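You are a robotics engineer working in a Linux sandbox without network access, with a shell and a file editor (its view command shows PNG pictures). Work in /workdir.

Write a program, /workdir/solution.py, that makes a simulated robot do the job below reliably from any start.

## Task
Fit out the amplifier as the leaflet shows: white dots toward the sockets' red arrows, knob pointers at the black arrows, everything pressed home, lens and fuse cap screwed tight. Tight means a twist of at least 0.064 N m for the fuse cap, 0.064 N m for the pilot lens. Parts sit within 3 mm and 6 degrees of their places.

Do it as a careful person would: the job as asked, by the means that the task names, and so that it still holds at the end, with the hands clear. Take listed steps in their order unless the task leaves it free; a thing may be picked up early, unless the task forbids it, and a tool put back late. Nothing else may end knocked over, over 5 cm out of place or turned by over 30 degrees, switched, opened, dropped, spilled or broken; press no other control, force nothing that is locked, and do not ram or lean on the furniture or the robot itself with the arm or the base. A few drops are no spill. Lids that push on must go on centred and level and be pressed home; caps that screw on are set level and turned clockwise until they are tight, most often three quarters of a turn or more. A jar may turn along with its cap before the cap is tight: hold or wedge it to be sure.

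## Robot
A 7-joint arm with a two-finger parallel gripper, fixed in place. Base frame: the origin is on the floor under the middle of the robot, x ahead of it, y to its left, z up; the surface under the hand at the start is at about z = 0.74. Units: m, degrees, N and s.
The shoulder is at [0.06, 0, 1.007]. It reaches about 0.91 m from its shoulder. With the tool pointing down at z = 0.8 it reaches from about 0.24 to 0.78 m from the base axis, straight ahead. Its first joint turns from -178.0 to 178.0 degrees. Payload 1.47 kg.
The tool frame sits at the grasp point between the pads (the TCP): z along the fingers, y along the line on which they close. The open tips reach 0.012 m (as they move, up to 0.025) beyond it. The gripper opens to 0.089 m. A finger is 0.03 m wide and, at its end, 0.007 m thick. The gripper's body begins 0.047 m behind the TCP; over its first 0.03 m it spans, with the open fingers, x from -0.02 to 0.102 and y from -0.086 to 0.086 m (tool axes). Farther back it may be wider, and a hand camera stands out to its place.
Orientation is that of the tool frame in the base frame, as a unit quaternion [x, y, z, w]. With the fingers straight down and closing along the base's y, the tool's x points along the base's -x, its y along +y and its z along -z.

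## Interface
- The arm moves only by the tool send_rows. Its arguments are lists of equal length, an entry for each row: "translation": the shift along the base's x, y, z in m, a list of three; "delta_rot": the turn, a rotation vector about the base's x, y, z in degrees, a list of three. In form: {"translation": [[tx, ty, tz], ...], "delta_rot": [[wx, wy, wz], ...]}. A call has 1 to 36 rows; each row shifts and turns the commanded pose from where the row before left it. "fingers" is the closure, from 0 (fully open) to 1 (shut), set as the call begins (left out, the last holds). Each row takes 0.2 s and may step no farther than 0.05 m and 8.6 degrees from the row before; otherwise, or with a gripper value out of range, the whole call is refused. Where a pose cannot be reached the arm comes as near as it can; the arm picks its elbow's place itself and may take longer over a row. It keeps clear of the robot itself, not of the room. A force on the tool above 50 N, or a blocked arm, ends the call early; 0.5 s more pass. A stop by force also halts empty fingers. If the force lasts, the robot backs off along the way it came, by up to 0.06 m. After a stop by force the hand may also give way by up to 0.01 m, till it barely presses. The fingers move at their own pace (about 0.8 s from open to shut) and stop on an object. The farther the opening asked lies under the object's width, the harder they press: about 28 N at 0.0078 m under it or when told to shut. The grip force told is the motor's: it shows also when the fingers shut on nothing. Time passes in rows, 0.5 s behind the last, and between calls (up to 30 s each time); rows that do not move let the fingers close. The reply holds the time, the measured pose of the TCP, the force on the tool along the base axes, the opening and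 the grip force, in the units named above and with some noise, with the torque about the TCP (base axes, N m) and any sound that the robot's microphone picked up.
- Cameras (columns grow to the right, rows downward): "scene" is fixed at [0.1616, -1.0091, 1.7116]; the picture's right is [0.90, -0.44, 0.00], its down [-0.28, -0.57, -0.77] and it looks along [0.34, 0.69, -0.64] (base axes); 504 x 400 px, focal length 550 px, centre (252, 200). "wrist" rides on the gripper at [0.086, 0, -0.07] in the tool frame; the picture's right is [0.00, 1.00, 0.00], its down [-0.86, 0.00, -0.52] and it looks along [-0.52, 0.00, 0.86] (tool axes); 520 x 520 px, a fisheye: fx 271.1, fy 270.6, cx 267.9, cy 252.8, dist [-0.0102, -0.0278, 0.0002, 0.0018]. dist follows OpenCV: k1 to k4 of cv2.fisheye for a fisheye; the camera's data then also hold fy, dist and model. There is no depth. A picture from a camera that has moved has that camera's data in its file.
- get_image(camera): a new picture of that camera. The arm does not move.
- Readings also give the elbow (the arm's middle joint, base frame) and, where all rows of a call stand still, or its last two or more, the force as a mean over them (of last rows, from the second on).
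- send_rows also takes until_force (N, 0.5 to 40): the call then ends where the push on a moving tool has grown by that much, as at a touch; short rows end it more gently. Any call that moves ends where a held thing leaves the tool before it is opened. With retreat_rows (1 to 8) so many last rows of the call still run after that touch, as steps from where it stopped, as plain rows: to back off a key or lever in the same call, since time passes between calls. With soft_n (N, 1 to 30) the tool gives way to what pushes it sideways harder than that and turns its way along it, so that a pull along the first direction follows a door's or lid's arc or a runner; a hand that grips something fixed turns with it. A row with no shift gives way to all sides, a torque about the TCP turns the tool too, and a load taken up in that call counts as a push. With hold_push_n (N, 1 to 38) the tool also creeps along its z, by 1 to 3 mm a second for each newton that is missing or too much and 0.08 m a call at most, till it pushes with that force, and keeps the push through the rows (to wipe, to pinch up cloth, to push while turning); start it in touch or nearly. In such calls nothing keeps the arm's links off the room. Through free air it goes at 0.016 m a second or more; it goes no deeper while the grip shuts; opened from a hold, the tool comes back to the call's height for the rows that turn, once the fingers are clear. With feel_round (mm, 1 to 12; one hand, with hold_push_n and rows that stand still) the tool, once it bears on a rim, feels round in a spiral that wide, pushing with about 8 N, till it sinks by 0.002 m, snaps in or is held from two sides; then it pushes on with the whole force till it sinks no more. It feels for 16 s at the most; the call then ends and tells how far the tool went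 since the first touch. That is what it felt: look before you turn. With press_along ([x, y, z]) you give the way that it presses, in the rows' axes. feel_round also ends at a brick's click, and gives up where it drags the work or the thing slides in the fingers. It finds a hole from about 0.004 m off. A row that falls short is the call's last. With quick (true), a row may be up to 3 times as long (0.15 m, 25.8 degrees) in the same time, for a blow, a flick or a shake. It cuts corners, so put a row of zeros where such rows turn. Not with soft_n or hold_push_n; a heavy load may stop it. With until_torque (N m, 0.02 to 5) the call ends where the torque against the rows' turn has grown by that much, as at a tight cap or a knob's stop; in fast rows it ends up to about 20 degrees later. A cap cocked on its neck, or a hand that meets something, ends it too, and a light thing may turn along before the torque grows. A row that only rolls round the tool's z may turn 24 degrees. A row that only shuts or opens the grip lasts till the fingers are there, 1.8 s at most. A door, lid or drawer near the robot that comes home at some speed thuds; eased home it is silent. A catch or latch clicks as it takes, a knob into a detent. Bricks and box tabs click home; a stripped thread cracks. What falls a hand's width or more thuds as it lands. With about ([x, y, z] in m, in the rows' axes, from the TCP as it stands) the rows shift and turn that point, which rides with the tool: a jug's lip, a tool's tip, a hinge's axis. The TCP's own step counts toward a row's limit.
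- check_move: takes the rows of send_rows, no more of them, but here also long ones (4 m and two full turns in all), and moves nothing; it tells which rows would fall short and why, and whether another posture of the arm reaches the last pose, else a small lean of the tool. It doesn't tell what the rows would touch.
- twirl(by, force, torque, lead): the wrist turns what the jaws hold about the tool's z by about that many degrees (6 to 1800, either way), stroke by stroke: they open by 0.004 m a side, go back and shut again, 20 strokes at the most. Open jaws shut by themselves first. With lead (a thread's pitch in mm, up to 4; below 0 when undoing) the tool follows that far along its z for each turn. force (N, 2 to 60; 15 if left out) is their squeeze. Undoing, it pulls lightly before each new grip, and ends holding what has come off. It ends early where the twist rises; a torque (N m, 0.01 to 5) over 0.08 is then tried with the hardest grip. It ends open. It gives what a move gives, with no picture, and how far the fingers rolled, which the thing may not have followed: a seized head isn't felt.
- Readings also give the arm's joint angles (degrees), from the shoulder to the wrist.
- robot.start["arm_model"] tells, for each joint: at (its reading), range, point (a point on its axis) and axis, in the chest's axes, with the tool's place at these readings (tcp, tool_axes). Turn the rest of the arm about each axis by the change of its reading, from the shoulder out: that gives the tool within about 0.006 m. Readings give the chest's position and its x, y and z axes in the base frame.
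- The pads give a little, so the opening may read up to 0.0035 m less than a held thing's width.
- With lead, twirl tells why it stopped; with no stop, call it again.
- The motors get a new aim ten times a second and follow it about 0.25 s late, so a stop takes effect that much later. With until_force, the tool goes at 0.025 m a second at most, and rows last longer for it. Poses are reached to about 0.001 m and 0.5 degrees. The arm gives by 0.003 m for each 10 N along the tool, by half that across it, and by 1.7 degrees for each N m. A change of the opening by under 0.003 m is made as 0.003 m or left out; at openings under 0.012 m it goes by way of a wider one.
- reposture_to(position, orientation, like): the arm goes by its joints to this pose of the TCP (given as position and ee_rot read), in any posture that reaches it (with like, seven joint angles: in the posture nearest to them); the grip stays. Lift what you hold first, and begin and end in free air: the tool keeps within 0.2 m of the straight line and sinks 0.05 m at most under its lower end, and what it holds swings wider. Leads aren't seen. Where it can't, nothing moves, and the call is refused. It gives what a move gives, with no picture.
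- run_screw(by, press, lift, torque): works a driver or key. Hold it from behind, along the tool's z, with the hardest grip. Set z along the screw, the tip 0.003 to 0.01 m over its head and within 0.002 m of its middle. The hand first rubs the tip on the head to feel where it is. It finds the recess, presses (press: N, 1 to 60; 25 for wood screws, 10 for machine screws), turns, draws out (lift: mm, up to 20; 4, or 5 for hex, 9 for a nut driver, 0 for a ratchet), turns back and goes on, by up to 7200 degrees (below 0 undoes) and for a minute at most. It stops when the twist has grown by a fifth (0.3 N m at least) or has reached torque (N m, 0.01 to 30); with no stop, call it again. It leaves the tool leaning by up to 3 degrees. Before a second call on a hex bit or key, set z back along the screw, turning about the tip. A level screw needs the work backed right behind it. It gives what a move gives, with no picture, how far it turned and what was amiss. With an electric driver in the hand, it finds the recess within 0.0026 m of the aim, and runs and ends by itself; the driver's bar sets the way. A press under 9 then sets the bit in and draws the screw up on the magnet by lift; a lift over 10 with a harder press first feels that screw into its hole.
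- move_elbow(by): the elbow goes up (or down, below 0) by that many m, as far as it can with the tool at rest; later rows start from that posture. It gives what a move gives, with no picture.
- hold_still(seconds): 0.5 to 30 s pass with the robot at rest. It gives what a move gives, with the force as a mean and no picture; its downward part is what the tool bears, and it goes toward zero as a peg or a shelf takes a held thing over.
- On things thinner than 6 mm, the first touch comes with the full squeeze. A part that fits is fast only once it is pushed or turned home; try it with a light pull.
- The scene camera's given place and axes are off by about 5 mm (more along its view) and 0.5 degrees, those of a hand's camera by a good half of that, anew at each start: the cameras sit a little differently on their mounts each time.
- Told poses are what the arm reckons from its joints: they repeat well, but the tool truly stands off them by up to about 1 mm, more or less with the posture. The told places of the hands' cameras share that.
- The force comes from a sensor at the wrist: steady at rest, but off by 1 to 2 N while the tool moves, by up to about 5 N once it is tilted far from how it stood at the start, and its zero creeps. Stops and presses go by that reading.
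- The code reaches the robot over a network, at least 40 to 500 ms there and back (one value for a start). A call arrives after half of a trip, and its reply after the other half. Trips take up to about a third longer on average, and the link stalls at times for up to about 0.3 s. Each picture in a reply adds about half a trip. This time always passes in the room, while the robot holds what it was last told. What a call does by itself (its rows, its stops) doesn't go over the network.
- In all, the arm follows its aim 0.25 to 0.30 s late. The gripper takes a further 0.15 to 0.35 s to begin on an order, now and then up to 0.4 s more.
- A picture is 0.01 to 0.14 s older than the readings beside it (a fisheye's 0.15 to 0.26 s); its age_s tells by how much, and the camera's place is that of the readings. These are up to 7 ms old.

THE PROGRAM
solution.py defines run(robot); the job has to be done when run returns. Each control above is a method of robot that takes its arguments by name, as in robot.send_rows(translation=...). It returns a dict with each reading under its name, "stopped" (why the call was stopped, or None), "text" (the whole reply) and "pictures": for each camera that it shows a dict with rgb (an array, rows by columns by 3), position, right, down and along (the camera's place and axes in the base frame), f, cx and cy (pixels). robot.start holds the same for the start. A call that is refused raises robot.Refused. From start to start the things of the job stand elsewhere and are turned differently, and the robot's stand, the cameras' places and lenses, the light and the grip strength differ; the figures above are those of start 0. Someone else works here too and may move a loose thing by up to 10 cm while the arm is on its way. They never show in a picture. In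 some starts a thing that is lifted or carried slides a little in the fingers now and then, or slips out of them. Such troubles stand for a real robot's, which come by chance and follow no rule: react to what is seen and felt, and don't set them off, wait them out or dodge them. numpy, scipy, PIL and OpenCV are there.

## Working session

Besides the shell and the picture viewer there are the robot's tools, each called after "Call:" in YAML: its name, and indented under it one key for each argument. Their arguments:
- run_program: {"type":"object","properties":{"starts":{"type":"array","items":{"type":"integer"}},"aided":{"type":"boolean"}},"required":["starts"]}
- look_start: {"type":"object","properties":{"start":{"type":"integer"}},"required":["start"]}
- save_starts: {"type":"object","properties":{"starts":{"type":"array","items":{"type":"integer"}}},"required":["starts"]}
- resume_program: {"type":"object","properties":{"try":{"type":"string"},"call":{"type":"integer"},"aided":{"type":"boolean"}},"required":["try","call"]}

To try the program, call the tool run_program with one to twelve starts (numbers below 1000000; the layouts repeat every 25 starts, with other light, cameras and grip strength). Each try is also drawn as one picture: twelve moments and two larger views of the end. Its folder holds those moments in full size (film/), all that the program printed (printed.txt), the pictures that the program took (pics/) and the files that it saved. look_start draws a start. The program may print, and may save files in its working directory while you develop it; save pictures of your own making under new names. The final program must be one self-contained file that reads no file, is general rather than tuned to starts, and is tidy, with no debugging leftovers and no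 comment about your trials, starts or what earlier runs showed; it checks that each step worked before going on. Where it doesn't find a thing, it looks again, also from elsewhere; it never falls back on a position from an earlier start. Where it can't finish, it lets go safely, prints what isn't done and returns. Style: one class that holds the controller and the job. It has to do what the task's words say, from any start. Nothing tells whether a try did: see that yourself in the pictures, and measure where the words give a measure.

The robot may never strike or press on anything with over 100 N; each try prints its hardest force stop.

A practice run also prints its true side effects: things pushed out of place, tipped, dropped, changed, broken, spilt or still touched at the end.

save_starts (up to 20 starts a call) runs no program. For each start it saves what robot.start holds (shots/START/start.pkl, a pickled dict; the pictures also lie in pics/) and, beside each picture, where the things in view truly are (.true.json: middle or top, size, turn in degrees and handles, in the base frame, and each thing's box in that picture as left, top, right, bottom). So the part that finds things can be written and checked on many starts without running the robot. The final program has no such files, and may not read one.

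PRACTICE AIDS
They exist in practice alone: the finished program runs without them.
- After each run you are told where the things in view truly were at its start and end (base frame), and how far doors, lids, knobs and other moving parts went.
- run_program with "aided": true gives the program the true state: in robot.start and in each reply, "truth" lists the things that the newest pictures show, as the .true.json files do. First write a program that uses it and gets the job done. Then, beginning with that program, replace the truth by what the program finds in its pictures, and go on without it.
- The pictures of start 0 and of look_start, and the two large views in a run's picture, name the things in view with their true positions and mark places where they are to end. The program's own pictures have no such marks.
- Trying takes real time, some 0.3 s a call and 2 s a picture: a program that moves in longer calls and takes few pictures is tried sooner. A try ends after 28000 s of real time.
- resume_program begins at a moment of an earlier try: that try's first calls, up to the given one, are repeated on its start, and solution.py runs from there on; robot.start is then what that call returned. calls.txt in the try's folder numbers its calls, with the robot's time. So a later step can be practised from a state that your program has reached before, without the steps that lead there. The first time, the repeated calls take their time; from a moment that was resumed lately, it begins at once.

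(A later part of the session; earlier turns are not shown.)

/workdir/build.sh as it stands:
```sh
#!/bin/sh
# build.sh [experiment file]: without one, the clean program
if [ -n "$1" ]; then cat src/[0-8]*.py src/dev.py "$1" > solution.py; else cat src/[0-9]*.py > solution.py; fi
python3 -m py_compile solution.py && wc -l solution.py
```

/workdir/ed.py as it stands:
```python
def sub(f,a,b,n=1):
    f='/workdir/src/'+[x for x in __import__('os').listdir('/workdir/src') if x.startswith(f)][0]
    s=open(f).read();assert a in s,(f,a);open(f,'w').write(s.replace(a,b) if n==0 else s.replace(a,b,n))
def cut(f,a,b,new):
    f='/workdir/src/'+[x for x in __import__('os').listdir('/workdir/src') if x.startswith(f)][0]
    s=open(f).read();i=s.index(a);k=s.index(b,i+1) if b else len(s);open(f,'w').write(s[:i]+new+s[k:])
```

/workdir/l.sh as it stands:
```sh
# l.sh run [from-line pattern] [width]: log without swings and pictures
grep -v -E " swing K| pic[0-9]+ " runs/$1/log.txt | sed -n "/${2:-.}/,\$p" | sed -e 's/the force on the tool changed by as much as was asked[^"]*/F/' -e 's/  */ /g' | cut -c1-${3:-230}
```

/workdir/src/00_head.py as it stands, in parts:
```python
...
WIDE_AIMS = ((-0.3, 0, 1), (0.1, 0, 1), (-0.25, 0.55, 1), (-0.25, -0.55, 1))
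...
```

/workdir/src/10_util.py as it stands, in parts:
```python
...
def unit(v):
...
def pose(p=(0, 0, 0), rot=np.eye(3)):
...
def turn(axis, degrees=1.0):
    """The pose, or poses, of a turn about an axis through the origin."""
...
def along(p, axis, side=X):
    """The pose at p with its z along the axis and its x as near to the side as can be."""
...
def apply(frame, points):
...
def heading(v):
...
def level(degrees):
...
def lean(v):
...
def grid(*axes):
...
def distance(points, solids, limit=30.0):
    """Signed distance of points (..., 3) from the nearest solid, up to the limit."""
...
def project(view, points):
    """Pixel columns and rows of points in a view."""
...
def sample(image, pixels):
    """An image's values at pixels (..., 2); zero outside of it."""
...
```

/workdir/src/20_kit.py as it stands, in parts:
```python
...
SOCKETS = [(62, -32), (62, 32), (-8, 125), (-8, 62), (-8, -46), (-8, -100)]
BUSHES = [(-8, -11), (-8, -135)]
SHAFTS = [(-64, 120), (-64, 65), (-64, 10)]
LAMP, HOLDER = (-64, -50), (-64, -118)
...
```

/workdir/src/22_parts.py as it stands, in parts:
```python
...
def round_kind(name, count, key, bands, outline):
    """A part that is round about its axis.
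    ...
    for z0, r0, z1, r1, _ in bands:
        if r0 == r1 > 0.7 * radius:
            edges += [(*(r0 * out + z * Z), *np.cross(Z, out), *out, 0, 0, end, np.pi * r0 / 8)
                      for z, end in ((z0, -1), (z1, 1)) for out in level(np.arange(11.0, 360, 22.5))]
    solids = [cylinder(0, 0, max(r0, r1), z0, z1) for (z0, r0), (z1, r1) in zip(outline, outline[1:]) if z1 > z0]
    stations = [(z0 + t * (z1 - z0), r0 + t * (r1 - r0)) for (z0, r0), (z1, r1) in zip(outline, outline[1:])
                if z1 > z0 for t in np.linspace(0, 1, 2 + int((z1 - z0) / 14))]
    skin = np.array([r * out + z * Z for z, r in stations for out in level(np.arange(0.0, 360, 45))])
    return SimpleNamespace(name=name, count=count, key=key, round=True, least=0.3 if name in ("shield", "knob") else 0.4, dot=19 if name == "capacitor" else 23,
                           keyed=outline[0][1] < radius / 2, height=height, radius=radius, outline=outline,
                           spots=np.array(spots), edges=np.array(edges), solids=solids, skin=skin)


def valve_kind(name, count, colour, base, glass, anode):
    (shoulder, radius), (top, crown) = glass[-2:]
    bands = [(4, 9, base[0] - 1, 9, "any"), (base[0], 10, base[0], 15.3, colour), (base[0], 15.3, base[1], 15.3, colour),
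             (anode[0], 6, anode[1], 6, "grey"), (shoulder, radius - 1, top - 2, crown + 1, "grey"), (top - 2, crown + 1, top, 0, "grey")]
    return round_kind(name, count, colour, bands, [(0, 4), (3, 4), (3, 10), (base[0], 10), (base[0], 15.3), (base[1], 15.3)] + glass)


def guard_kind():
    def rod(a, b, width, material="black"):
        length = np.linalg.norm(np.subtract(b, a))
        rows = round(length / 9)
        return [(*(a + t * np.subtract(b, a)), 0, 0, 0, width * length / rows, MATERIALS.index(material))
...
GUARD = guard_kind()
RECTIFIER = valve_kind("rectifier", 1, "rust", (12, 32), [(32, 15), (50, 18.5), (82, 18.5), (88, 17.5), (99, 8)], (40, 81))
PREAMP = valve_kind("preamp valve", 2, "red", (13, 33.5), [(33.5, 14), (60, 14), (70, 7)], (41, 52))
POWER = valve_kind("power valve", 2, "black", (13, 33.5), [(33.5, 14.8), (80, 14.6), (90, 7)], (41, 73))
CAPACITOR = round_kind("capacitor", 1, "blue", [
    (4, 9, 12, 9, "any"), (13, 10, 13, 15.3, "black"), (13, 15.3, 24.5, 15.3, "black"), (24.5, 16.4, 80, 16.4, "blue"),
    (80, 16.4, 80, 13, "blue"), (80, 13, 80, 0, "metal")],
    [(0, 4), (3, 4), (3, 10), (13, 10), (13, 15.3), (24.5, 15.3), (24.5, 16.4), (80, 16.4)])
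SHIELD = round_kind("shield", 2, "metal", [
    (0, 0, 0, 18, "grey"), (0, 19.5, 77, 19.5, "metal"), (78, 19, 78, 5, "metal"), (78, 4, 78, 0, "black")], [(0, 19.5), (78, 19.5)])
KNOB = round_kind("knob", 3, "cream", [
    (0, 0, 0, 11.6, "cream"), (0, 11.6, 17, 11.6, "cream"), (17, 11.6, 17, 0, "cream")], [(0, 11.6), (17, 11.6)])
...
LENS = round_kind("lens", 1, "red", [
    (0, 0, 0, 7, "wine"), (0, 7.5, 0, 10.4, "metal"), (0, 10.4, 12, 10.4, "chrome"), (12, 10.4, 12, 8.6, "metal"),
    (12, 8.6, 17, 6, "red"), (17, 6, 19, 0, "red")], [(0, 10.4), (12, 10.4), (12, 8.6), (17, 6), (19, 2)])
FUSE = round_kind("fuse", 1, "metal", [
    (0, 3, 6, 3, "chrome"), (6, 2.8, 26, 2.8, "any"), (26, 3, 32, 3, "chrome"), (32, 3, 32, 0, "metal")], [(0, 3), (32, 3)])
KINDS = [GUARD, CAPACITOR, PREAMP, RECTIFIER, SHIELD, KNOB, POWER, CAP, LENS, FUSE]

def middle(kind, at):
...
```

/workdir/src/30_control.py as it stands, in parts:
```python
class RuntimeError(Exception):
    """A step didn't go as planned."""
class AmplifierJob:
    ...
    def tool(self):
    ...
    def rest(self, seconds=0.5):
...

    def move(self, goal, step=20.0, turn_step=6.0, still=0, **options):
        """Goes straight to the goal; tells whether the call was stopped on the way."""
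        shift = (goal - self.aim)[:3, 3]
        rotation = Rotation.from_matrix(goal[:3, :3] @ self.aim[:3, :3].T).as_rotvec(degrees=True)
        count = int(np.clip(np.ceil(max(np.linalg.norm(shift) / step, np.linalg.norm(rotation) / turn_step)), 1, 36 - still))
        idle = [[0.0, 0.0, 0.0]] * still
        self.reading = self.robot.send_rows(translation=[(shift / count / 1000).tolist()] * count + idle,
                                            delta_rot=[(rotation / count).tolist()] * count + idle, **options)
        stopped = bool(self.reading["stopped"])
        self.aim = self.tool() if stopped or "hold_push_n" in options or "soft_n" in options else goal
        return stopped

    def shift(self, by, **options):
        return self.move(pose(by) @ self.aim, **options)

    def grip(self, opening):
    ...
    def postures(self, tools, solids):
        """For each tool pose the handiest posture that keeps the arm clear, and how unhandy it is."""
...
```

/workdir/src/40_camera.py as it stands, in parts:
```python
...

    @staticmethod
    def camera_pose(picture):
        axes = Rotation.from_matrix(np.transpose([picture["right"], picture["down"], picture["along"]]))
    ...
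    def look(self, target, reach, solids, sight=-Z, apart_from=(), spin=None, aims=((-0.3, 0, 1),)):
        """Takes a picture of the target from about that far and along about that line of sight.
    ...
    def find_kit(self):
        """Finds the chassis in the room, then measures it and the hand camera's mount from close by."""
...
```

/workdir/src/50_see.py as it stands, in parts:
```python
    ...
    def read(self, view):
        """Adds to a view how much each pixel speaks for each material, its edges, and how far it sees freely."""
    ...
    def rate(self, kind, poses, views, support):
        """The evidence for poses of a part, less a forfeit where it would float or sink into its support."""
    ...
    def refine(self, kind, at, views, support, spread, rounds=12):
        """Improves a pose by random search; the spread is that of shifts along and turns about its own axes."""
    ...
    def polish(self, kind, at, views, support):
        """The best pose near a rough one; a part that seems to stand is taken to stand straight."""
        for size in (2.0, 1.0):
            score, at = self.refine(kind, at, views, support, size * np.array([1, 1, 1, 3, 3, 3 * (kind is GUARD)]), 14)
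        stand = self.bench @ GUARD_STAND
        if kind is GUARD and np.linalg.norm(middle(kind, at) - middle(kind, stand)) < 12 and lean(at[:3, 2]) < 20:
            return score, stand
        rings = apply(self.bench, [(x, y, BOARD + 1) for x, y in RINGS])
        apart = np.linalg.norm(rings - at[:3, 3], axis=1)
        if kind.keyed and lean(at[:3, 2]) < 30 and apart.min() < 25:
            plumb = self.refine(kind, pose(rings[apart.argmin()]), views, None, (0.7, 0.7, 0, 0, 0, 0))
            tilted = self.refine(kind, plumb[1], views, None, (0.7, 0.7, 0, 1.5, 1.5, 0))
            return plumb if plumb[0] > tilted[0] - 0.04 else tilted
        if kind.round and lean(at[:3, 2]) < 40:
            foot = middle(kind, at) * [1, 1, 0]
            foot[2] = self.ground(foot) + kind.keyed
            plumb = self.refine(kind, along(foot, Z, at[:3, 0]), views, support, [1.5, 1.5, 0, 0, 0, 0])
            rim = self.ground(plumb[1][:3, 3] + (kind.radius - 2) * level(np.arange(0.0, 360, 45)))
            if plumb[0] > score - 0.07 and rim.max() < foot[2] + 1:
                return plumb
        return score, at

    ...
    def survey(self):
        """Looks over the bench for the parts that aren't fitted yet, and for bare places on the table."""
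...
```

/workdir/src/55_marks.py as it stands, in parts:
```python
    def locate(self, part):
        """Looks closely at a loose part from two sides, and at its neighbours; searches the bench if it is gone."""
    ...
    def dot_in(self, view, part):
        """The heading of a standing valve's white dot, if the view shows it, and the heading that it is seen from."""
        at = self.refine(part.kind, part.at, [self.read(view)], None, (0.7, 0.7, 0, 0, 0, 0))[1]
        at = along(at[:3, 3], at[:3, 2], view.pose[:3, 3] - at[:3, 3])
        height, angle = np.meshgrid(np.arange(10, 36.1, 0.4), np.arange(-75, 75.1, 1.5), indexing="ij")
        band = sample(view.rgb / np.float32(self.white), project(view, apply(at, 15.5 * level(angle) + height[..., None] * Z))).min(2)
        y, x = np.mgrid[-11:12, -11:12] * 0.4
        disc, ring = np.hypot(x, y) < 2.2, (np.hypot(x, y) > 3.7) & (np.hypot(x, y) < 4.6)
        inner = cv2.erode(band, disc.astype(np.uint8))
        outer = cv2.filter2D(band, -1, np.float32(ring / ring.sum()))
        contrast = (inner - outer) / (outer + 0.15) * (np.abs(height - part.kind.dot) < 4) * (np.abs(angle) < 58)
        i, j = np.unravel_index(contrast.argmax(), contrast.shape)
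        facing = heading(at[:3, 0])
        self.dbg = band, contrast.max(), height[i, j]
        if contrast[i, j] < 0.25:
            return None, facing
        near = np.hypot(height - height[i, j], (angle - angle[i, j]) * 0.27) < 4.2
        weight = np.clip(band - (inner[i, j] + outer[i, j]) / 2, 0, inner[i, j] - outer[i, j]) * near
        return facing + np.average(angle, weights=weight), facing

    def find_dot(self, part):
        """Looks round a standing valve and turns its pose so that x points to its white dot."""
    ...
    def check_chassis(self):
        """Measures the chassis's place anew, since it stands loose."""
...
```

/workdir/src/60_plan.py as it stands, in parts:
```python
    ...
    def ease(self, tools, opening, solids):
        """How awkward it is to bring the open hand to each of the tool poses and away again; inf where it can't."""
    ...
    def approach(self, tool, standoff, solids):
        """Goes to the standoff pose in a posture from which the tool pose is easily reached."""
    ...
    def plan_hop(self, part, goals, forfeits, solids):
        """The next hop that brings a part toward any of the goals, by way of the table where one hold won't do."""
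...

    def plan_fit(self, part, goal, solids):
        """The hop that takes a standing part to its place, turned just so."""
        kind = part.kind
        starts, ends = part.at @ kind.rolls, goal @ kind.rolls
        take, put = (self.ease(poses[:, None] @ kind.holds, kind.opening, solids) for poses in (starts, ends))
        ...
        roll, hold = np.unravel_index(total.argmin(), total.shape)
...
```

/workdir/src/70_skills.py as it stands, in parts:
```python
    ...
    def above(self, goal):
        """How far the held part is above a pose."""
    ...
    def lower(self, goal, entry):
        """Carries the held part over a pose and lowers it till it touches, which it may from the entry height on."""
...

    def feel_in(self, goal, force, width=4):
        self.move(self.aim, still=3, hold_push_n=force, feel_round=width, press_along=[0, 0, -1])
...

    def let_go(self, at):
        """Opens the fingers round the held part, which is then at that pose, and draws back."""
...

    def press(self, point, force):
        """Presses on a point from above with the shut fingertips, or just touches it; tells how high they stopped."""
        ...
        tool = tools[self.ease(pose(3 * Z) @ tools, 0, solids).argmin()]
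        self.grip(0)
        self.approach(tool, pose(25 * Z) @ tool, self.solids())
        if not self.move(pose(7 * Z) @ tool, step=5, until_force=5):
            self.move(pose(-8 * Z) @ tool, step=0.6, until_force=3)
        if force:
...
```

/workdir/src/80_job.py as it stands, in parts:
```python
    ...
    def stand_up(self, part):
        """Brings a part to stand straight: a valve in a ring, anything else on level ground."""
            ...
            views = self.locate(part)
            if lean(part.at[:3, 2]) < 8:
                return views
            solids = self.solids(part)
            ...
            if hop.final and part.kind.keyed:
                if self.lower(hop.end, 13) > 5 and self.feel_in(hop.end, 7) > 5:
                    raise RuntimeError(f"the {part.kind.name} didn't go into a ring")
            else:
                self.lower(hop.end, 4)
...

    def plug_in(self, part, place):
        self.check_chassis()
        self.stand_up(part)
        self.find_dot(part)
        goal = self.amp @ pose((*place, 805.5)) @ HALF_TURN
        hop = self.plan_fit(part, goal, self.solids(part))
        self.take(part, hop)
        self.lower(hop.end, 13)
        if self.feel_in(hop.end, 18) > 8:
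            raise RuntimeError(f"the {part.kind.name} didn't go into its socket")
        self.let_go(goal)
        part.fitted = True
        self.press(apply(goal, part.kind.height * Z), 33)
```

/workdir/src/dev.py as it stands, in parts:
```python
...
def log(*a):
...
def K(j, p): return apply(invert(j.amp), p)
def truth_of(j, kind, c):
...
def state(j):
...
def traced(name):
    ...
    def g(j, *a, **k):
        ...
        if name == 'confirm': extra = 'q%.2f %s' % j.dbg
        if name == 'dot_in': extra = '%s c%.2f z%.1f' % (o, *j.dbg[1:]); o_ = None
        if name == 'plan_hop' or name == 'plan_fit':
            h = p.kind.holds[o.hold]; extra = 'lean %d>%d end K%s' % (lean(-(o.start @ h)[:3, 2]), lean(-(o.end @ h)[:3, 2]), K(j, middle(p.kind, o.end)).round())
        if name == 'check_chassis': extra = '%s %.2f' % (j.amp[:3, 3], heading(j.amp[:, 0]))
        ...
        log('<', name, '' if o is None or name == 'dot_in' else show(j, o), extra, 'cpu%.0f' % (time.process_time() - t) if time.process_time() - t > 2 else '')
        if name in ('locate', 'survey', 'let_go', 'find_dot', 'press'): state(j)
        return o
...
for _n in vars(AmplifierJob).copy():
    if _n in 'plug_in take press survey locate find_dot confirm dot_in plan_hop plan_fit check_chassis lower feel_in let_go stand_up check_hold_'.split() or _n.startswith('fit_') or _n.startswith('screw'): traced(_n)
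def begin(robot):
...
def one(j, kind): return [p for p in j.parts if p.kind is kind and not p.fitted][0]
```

View /workdir/tmp/a.png

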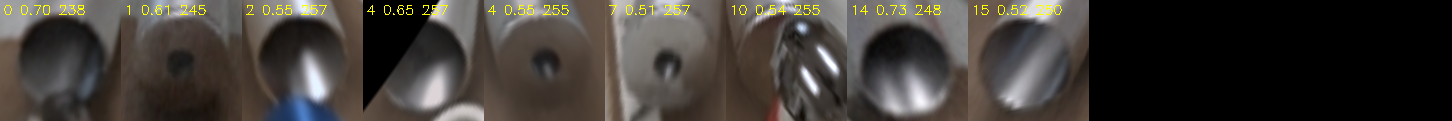

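```bash
cd /workdir && python3 - <<'E'
from ed import *
sub('22','''    return round_kind(name, count, colour, bands, [(0, 4), (3, 4), (3, 10), (base[0], 10), (base[0], 15.3), (base[1], 15.3)] + glass)
''','''    return round_kind(name, count, colour, bands, [(0, 4), (3, 4), (3, 10), (base[0], 10), (base[0], 15.3), (base[1], 15.3)] + glass)


def collar(kind, bands):
    """The well coloured bands round a valve's white dot, as a kind of their own."""
    kind.collar = round_kind(kind.name, 0, kind.key, bands, [(z, r) for z0, r, z1, _, _ in bands for z in (z0, z1)])
''')
sub('22','KINDS = [','''collar(RECTIFIER, [(13, 15.3, 31, 15.3, "rust")])
collar(PREAMP, [(14, 15.3, 32.5, 15.3, "red")])
collar(POWER, [(14, 15.3, 32.5, 15.3, "black")])
collar(CAPACITOR, [(14, 15.3, 24.5, 15.3, "black"), (24.5, 16.4, 50, 16.4, "blue")])
KINDS = [''')
sub('22','dot=19 if name == "capacitor" else 23','dot=19 if name == "capacitor" else 22')
sub('55','at = self.refine(part.kind, part.at, [self.read(view)], None, (0.7, 0.7, 0, 0, 0, 0))[1]\n','''at = along(part.at[:3, 3], part.at[:3, 2], view.pose[:3, 3] - part.at[:3, 3])
        shifts = np.arange(-2.5, 2.51, 0.1)
        scores = self.rate(part.kind.collar, at @ pose(np.outer(shifts, Y)), [self.read(view)], None)
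        at = at @ pose(np.average(shifts, weights=np.exp(40 * (scores - scores.max()))) * Y)
''')
cut('50','''            plumb = self.refine(kind, pose(rings''','        if kind.round and lean','''            return score, pose(rings[apart.argmin()])
''')
sub('55','''    @staticmethod
    def pointer_in(''','''    def end_is_closed(self, shield, end):
        """Looks at an end of a shield, given as a pose with z outward, for the lid with its small hole."""
        view = self.look(end[:3, 3], 150, self.solids(), -end[:3, 2] - 0.8 * Z, aims=WIDE_AIMS)
        x, y = grid(np.arange(-5, 5.1, 0.5), np.arange(-5, 5.1, 0.5))
        circles = np.array([3.2, 8, 13])[:, None, None] * level(np.arange(0.0, 360, 15)) + np.stack([x, y, 0 * x], -1)[:, None, None]
        hole, face, rim = np.moveaxis(np.log(sample(view.rgb.sum(2), project(view, apply(end, circles))) + 30), 1, 0)
        ratio = (np.median(np.abs(hole - face), -1) / (np.mean(np.abs(face - rim), -1) + 0.03)).max()
        self.dbg = ratio, unit(view.pose[:3, 3] - end[:3, 3]) @ end[:3, 2]
        return ratio > 1.8

    def find_open_end(self, shield):
        """Turns a shield's pose so that its foot is the open end."""
        ends = [shield.at @ pose(SHIELD.height * Z), shield.at @ turn(X, 180)]
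        outlook = [distance(apply(end, 30 * Z)[None] + 20 * Z, self.solids(shield))[0]
                   + 30 * end[:3, 2] @ (3 * Z + unit((self.shoulder - end[:3, 3]) * [1, 1, 0])) for end in ends]
        which = np.argmax(outlook)
        if self.end_is_closed(shield, ends[which]) == bool(which):
            shield.at = ends[0] @ turn(X, 180)

    @staticmethod
    def pointer_in(''')
sub('30','''    def shift(self''','''    def follow(self, path, **options):
        """Goes through a list of poses, one to a row; tells whether the call was stopped on the way."""
        before = np.concatenate([self.aim[None], path[:-1]])
        turns = Rotation.from_matrix(path[:, :3, :3] @ np.swapaxes(before[:, :3, :3], 1, 2)).as_rotvec(degrees=True)
        self.reading = self.robot.send_rows(translation=((path - before)[:, :3, 3] / 1000).tolist(), delta_rot=turns.tolist(), **options)
        stopped = bool(self.reading["stopped"])
        self.aim = self.tool() if stopped or "hold_push_n" in options else path[-1]
        return stopped

    def shift(self''')
cut('30','        shift = (goal - self.aim)','    def follow(','''        shift = (goal - self.aim)[:3, 3]
        rotation = Rotation.from_matrix(goal[:3, :3] @ self.aim[:3, :3].T).as_rotvec(degrees=True)
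        count = int(np.clip(np.ceil(max(np.linalg.norm(shift) / step, np.linalg.norm(rotation) / 6)), 1, 36 - still))
        shares = np.minimum(np.arange(1, count + still + 1) / count, 1)
        return self.follow(pose(self.aim[:3, 3] + np.outer(shares, shift), turn(rotation, shares)[:, :3, :3] @ self.aim[:3, :3]), **options)

''')
sub('30','step=20.0, turn_step=6.0, still=0','step=20.0, still=0')
cut('70','    def feel_in(','    def let_go(','''    def seat(self, goal, entry, rim, force):
        """Lowers the held part into its place, feeling for it while it stays above the rim height, and pushes it in."""
        for width in (3, 5):
            if (self.lower(goal, entry) if width == 3 else self.above(goal)) > rim:
                self.move(self.aim, still=3, hold_push_n=8, feel_round=width, press_along=[0, 0, -1])
        if self.above(goal) > rim:
            raise RuntimeError(f"the {self.held.kind.name} didn't go into its place")
        if force:
            self.shift(-25 * Z, step=1, until_force=force)
        return self.above(goal)

''')
sub('70','''        self.grip(0)
        self.approach(tool, pose(25 * Z) @ tool, self.solids())
''','''        self.approach(tool, pose(25 * Z) @ tool, self.solids())
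        self.grip(0)
''')
sub('70','''    def press(self''','''    def twist(self, axis, degrees, step=5.0, **options):
        """Turns the hand about an upright axis."""
        angles = np.linspace(0, degrees, int(np.ceil(abs(degrees) / step)) + 1)[1:]
        return self.follow(pose(axis) @ turn(Z, angles) @ pose(-axis) @ self.aim, **options)

    def torque(self, axis):
        """The torque on the tool about an upright axis."""
        force = self.rest()
        return self.reading["moment"][2] + np.cross(self.tool()[:3, 3] - axis, force)[2] / 1000

    def press(self''')
sub('60','''    def plan_fit(''','''    def plan_screw(self, part, goal, solids):
        """The hop that sets a standing cap on its thread with room to turn it, and the angle of a stroke."""
        kind = part.kind
        starts, ends = part.at @ kind.rolls, goal @ kind.rolls
        take, put = (self.ease(poses[:, None] @ kind.holds, kind.opening, solids) for poses in (starts, ends))
        joints = self.postures((ends[:, None] @ kind.holds).reshape(-1, 4, 4), solids)[0].reshape(put.shape + (7,))
        smooth = np.where(np.abs(joints - np.roll(joints, 1, 0)).max(2) < 35, 0, np.inf)
        worst, totals = put, []
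        for steps in range(1, 9):
            worst = np.maximum(worst, np.roll(put, steps, 0) + np.roll(smooth, steps - 1, 0))
            totals.append(worst + take.min(0) + 2 * kind.forfeits + lean(-kind.holds[:, :3, 2]) / 30 + 12 / steps)
        steps, roll, hold = np.unravel_index(np.argmin(totals), np.shape(totals))
        return SimpleNamespace(cost=np.min(totals), hold=hold, start=starts[take[:, hold].argmin()], end=ends[roll],
                               final=True, stroke=15.0 * (steps + 1))

    def plan_fit(''')
sub('80','''            if lean(part.at[:3, 2]) < 8:
''','''            if part.kind is SHIELD:
                self.find_open_end(part)
            if lean(part.at[:3, 2]) < 8:
''')
sub('80','''                if self.lower(hop.end, 13) > 5 and self.feel_in(hop.end, 7) > 5:
                    raise RuntimeError(f"the {part.kind.name} didn't go into a ring")
''','''                self.seat(hop.end, 13, 6, 3)
''')
cut('80','    def plug_in(',None,'''    def plug_in(self, part, place):
        self.check_chassis()
        self.stand_up(part)
        self.find_dot(part)
        goal = self.amp @ pose((*place, 805.5)) @ turn(Z, 180 + getattr(self, "skew", 0))
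        hop = self.plan_fit(part, goal, self.solids(part))
        self.take(part, hop)
        self.seat(hop.end, 13, 7, 15)
        self.let_go(goal)
        part.fitted = True
        self.press(apply(goal, part.kind.height * Z), 33)

    def fit_shield(self, part, place):
        self.check_chassis()
        self.stand_up(part)
        goal = self.amp @ pose((*place, 805))
        solids = self.solids(part)
        hop = self.plan_hop(part, goal @ SHIELD.rolls, lean(-SHIELD.holds[:, :3, 2]) / 15, solids)
        self.take(part, hop)
        self.seat(hop.end, 72, 8, 15)
        self.let_go(goal)
        part.fitted = True
        self.press(apply(goal, part.kind.height * Z), 33)

    def fit_guard(self, part):
        self.check_chassis()
        goal = self.amp @ pose((*np.mean(BUSHES, 0), 805)) @ turn(Z, 90)
        for _ in range(5):
            self.locate(part)
            hop = self.plan_hop(part, goal @ GUARD.rolls, lean(-GUARD.holds[:, :3, 2]) / 30, self.solids(part))
            self.take(part, hop)
            if hop.final:
                break
            self.lower(hop.end, 8)
            self.let_go(hop.end)
        self.seat(hop.end, 50, 9, 15)
        self.let_go(goal)
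        part.fitted = True
        for x in (0, -50, 50):
            self.press(apply(goal, (x, 0, GUARD.height)), 33)

    def fit_fuse(self, part):
        self.check_chassis()
        goal = self.amp @ pose((*HOLDER, 806))
        hop = self.plan_hop(part, goal @ FUSE.rolls, lean(-FUSE.holds[:, :3, 2]) / 15, self.solids(part))
        self.take(part, hop)
        self.seat(hop.end, 19, 12, 3)
        self.let_go(goal)
        part.fitted = True

    def screw_on(self, part, place, foot, entry):
        self.check_chassis()
        self.stand_up(part)
        goal = self.amp @ pose((*place, foot))
        hop = self.plan_screw(part, goal, self.solids(part))
        self.take(part, hop)
        self.lower(hop.end, entry)
        return goal, hop

    def fit_knob(self, part, place):
        self.check_chassis()
        views = self.stand_up(part)
        part.at = along(part.at[:3, 3], Z, level(self.pointer_in(views[0], part.at)))
        goal = self.amp @ pose((*place, 808)) @ turn(Z, getattr(self, "skew", 0))
        hop = self.plan_fit(part, goal, self.solids(part))
        self.take(part, hop)
        self.seat(hop.end, 14, 10, 12)
        self.let_go(goal)
        part.fitted = True
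        self.press(apply(goal, part.kind.height * Z), 33)
''')
sub('dev',"lower feel_in let_go stand_up check_hold_","lower seat end_is_closed plan_screw")
sub('dev',"if name == 'plan_hop' or name == 'plan_fit':","if name == 'end_is_closed': extra = 'ratio %.2f facing %.2f' % j.dbg\n        if name.startswith('plan_'):")
sub('dev',"K(j, middle(p.kind, o.end)).round())","K(j, middle(p.kind, o.end)).round()) + ' pitch %d %s' % (lean(-h[:3, 2]), getattr(o, 'stroke', ''))")
sub('dev',"extra = '%s c%.2f z%.1f' % (o, *j.dbg[1:]); o_ = None","extra = '%s from %.0f c%.2f z%.1f' % (o[0] and round(float(o[0]), 1), o[1], *j.dbg[1:])")
sub('dev',"'locate', 'survey', 'let_go', 'find_dot', 'press'","'locate', 'survey', 'find_dot', 'press'")
E
cat >> src/dev.py <<'E'
def check(j, p):
    j.look(middle(p.kind, p.at), 170, j.solids(), j.amp[:3, 0] - Z); log('END', p.kind.name, truth_of(j, p.kind, middle(p.kind, p.at)))
E
cat > exp/m3.py <<'E'

def run(robot):
    r, j = begin(robot)
    try:
        j.find_kit(); pickle.dump((j.amp, j.eye), open('cal.pkl', 'wb'))
        log('KIT', j.amp[:3, 3], heading(j.amp[:, 0]))
        j.survey()
        for kind, place, j.skew in zip((RECTIFIER, CAPACITOR, PREAMP, PREAMP, POWER, POWER), SOCKETS, (0, 0, 0, 4, 7, 10)):
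            p = one(j, kind); j.plug_in(p, place); check(j, p)
            if place == SOCKETS[3]:
                for place in SOCKETS[2:4]:
                    p = one(j, SHIELD); j.fit_shield(p, place); check(j, p)
    except Exception:
        log(traceback.format_exc()[-500:])
    state(j); log('CPU', time.process_time())
E
cat > exp/m4.py <<'E'

def run(robot):
    r, j = begin(robot)
    try:
        j.find_kit(); pickle.dump((j.amp, j.eye), open('cal.pkl', 'wb'))
        log('KIT', j.amp[:3, 3], heading(j.amp[:, 0]))
        j.survey()
        p = one(j, GUARD); j.fit_guard(p); check(j, p)
        for place, j.skew in zip(SHAFTS, (0, 4, 8)):
            p = one(j, KNOB); j.fit_knob(p, place); check(j, p)
        p = one(j, FUSE); j.fit_fuse(p); check(j, p)
        p = one(j, LENS); goal, hop = j.screw_on(p, LAMP, 808, 12)
        log('LENS', j.above(goal), hop.stroke)
    except Exception:
        log(traceback.format_exc()[-500:])
    state(j); log('CPU', time.process_time())
E
cat > k.sh <<'E'
# k.sh run [from pattern] [width]: key events only
sh l.sh "$1" "${2:-.}" ${3:-190} | grep -vE "fingers'|Traceback|File \"|~~|\^\^|^ [a-z]|^$|^< take|^< (plug_in|fit_)" | grep -vE "^ #.*F\[[^]]*\] w[0-9./]* *($|\{'until_force': [0-9]*\} *(\[\"stopped in row [0-9]*: F\"\])? *$)" | sed -e "s/'press_along': \[0, 0, -1\]//" -e 's/the tool went since the first touch/went/' -e 's/stopped in row [0-9]*: F/F/'
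E
sh build.sh exp/m3.py
```

```text
1567 solution.py
```

Call:
run_program:
  starts: [7,9]
  aided: true

```text
start 7: the program ran to its end; ended at 740 s after 447 calls; force stops 0; side effects: none; picture: runs/015_start7/film.png
truly, at the start (base frame, m): cartridge fuse middle [0.49, -0.18, 0.764], turned -90.0 degrees; plug-in capacitor middle [0.736, 0.191, 0.765], turned 19.0 degrees; rectifier valve middle [0.72, -0.165, 0.766], turned 76.0 degrees; preamp valve middle [0.625, 0.255, 0.784], turned -70.0 degrees; preamp valve middle [0.394, 0.368, 0.755], turned -177.0 degrees; power valve middle [0.737, 0.001, 0.763], turned -101.0 degrees; power valve middle [0.457, -0.323, 0.762], turned -147.0 degrees; valve shield middle [0.495, 0.353, 0.767], turned 148.0 degrees; valve shield middle [0.718, 0.315, 0.768], turned -117.0 degrees; valve guard middle [0.64, -0.275, 0.798], turned 0.0 degrees; fuse cap middle [0.457, -0.265, 0.76], turned -66.0 degrees; pilot lens middle [0.522, -0.296, 0.757], turned 169.0 degrees; pointer knob middle [0.55, 0.24, 0.756], turned -65.0 degrees; pointer knob middle [0.441, 0.183, 0.749], turned 36.0 degrees; pointer knob middle [0.442, 0.296, 0.749], turned -60.0 degrees; amplifier chassis middle [0.565, 0.03, 0.809], turned -90.0 degrees
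truly, at the end (base frame, m): cartridge fuse middle [0.49, -0.18, 0.764], turned -90.0 degrees; plug-in capacitor middle [0.627, 0.062, 0.845], turned -90.0 degrees; rectifier valve middle [0.627, -0.002, 0.855], turned -89.0 degrees; preamp valve middle [0.557, 0.092, 0.842], turned -88.0 degrees; preamp valve middle [0.558, 0.155, 0.842], turned -88.0 degrees; power valve middle [0.737, 0.001, 0.763], turned -101.0 degrees; power valve middle [0.458, -0.324, 0.762], turned -148.0 degrees; valve shield middle [0.368, 0.285, 0.779], turned 68.0 degrees; valve shield middle [0.338, 0.375, 0.779], turned -12.0 degrees; valve guard middle [0.64, -0.275, 0.798], turned 0.0 degrees; fuse cap middle [0.457, -0.265, 0.76], turned -66.0 degrees; pilot lens middle [0.522, -0.296, 0.757], turned 169.0 degrees; pointer knob middle [0.55, 0.24, 0.756], turned -65.0 degrees; pointer knob middle [0.441, 0.183, 0.749], turned 36.0 degrees; pointer knob middle [0.442, 0.296, 0.749], turned -60.0 degrees; amplifier chassis middle [0.565, 0.03, 0.809], turned -90.0 degrees

start 9: the program ran to its end; ended at 167 s after 63 calls; force stops 0; side effects: amp rectifier is still touched; picture: runs/015_start9/film.png
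truly, at the start (base frame, m): cartridge fuse middle [0.49, -0.23, 0.764], turned -90.0 degrees; plug-in capacitor middle [0.707, 0.238, 0.765], turned -88.0 degrees; rectifier valve middle [0.703, -0.193, 0.766], turned 123.0 degrees; preamp valve middle [0.623, 0.251, 0.763], turned 68.0 degrees; preamp valve middle [0.638, 0.32, 0.763], turned 28.0 degrees; power valve middle [0.736, 0.0, 0.763], turned 13.0 degrees; power valve middle [0.555, -0.245, 0.794], turned -80.0 degrees; valve shield middle [0.495, 0.291, 0.768], turned -88.0 degrees; valve shield middle [0.56, 0.272, 0.768], turned -21.0 degrees; valve guard middle [0.64, -0.325, 0.798], turned 0.0 degrees; fuse cap middle [0.482, -0.316, 0.76], turned -178.0 degrees; pilot lens middle [0.523, -0.4, 0.749], turned -132.0 degrees; pointer knob middle [0.55, 0.19, 0.756], turned -65.0 degrees; pointer knob middle [0.492, 0.19, 0.756], turned -130.0 degrees; pointer knob middle [0.492, 0.245, 0.756], turned -80.0 degrees; amplifier chassis middle [0.565, -0.02, 0.809], turned -90.0 degrees
truly, at the end (base frame, m): plug-in capacitor middle [0.708, 0.238, 0.765], turned -88.0 degrees; rectifier valve middle [0.631, 0.206, 0.809], turned 170.0 degrees; preamp valve middle [0.623, 0.251, 0.763], turned 72.0 degrees; preamp valve middle [0.638, 0.32, 0.763], turned 28.0 degrees; power valve middle [0.737, 0.0, 0.763], turned 13.0 degrees; power valve middle [0.555, -0.245, 0.794], turned -80.0 degrees; valve shield middle [0.495, 0.291, 0.768], turned -88.0 degrees; valve shield middle [0.56, 0.272, 0.768], turned -21.0 degrees; valve guard middle [0.64, -0.325, 0.798], turned 0.0 degrees; fuse cap middle [0.482, -0.316, 0.76], turned -178.0 degrees; pilot lens middle [0.523, -0.4, 0.749], turned -132.0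 degrees; pointer knob middle [0.55, 0.19, 0.756], turned -65.0 degrees; pointer knob middle [0.492, 0.19, 0.756], turned -130.0 degrees; pointer knob middle [0.492, 0.245, 0.756], turned -80.0 degrees; amplifier chassis middle [0.565, -0.02, 0.809], turned -90.0 degrees; brown kit board middle [0.605, -0.02, 0.757], turned -90.0 degrees
```

```bash
cd /workdir && ls && wc -l src/*
```

```text
__pycache__
ba1.py
build.sh
ed.py
exp
k.sh
kin_test.py
l.sh
ll.sh
meas.py
off.py
pics
runs
shots
solution.py
src
start0
t_cal.py
t_col.py
t_dbg.py
t_det.py
t_dim.py
t_dot.py
t_end.py
t_gmm.py
t_h.py
t_hist.py
t_ik.py
t_kit.py
t_lay.py
t_none.py
t_plan.py
t_show.py
t_sur.py
t_true.py
t_v.py
t_x.py
tmp
tools_sheet.py
   18 src/00_head.py
  242 src/10_util.py
   30 src/20_kit.py
  125 src/22_parts.py
   64 src/24_holds.py
  142 src/30_control.py
  166 src/40_camera.py
  250 src/50_see.py
  119 src/55_marks.py
   89 src/60_plan.py
   96 src/70_skills.py
  112 src/80_job.py
   90 src/base0.py
   99 src/dev.py
   47 src/vt.py
 1689 total
```

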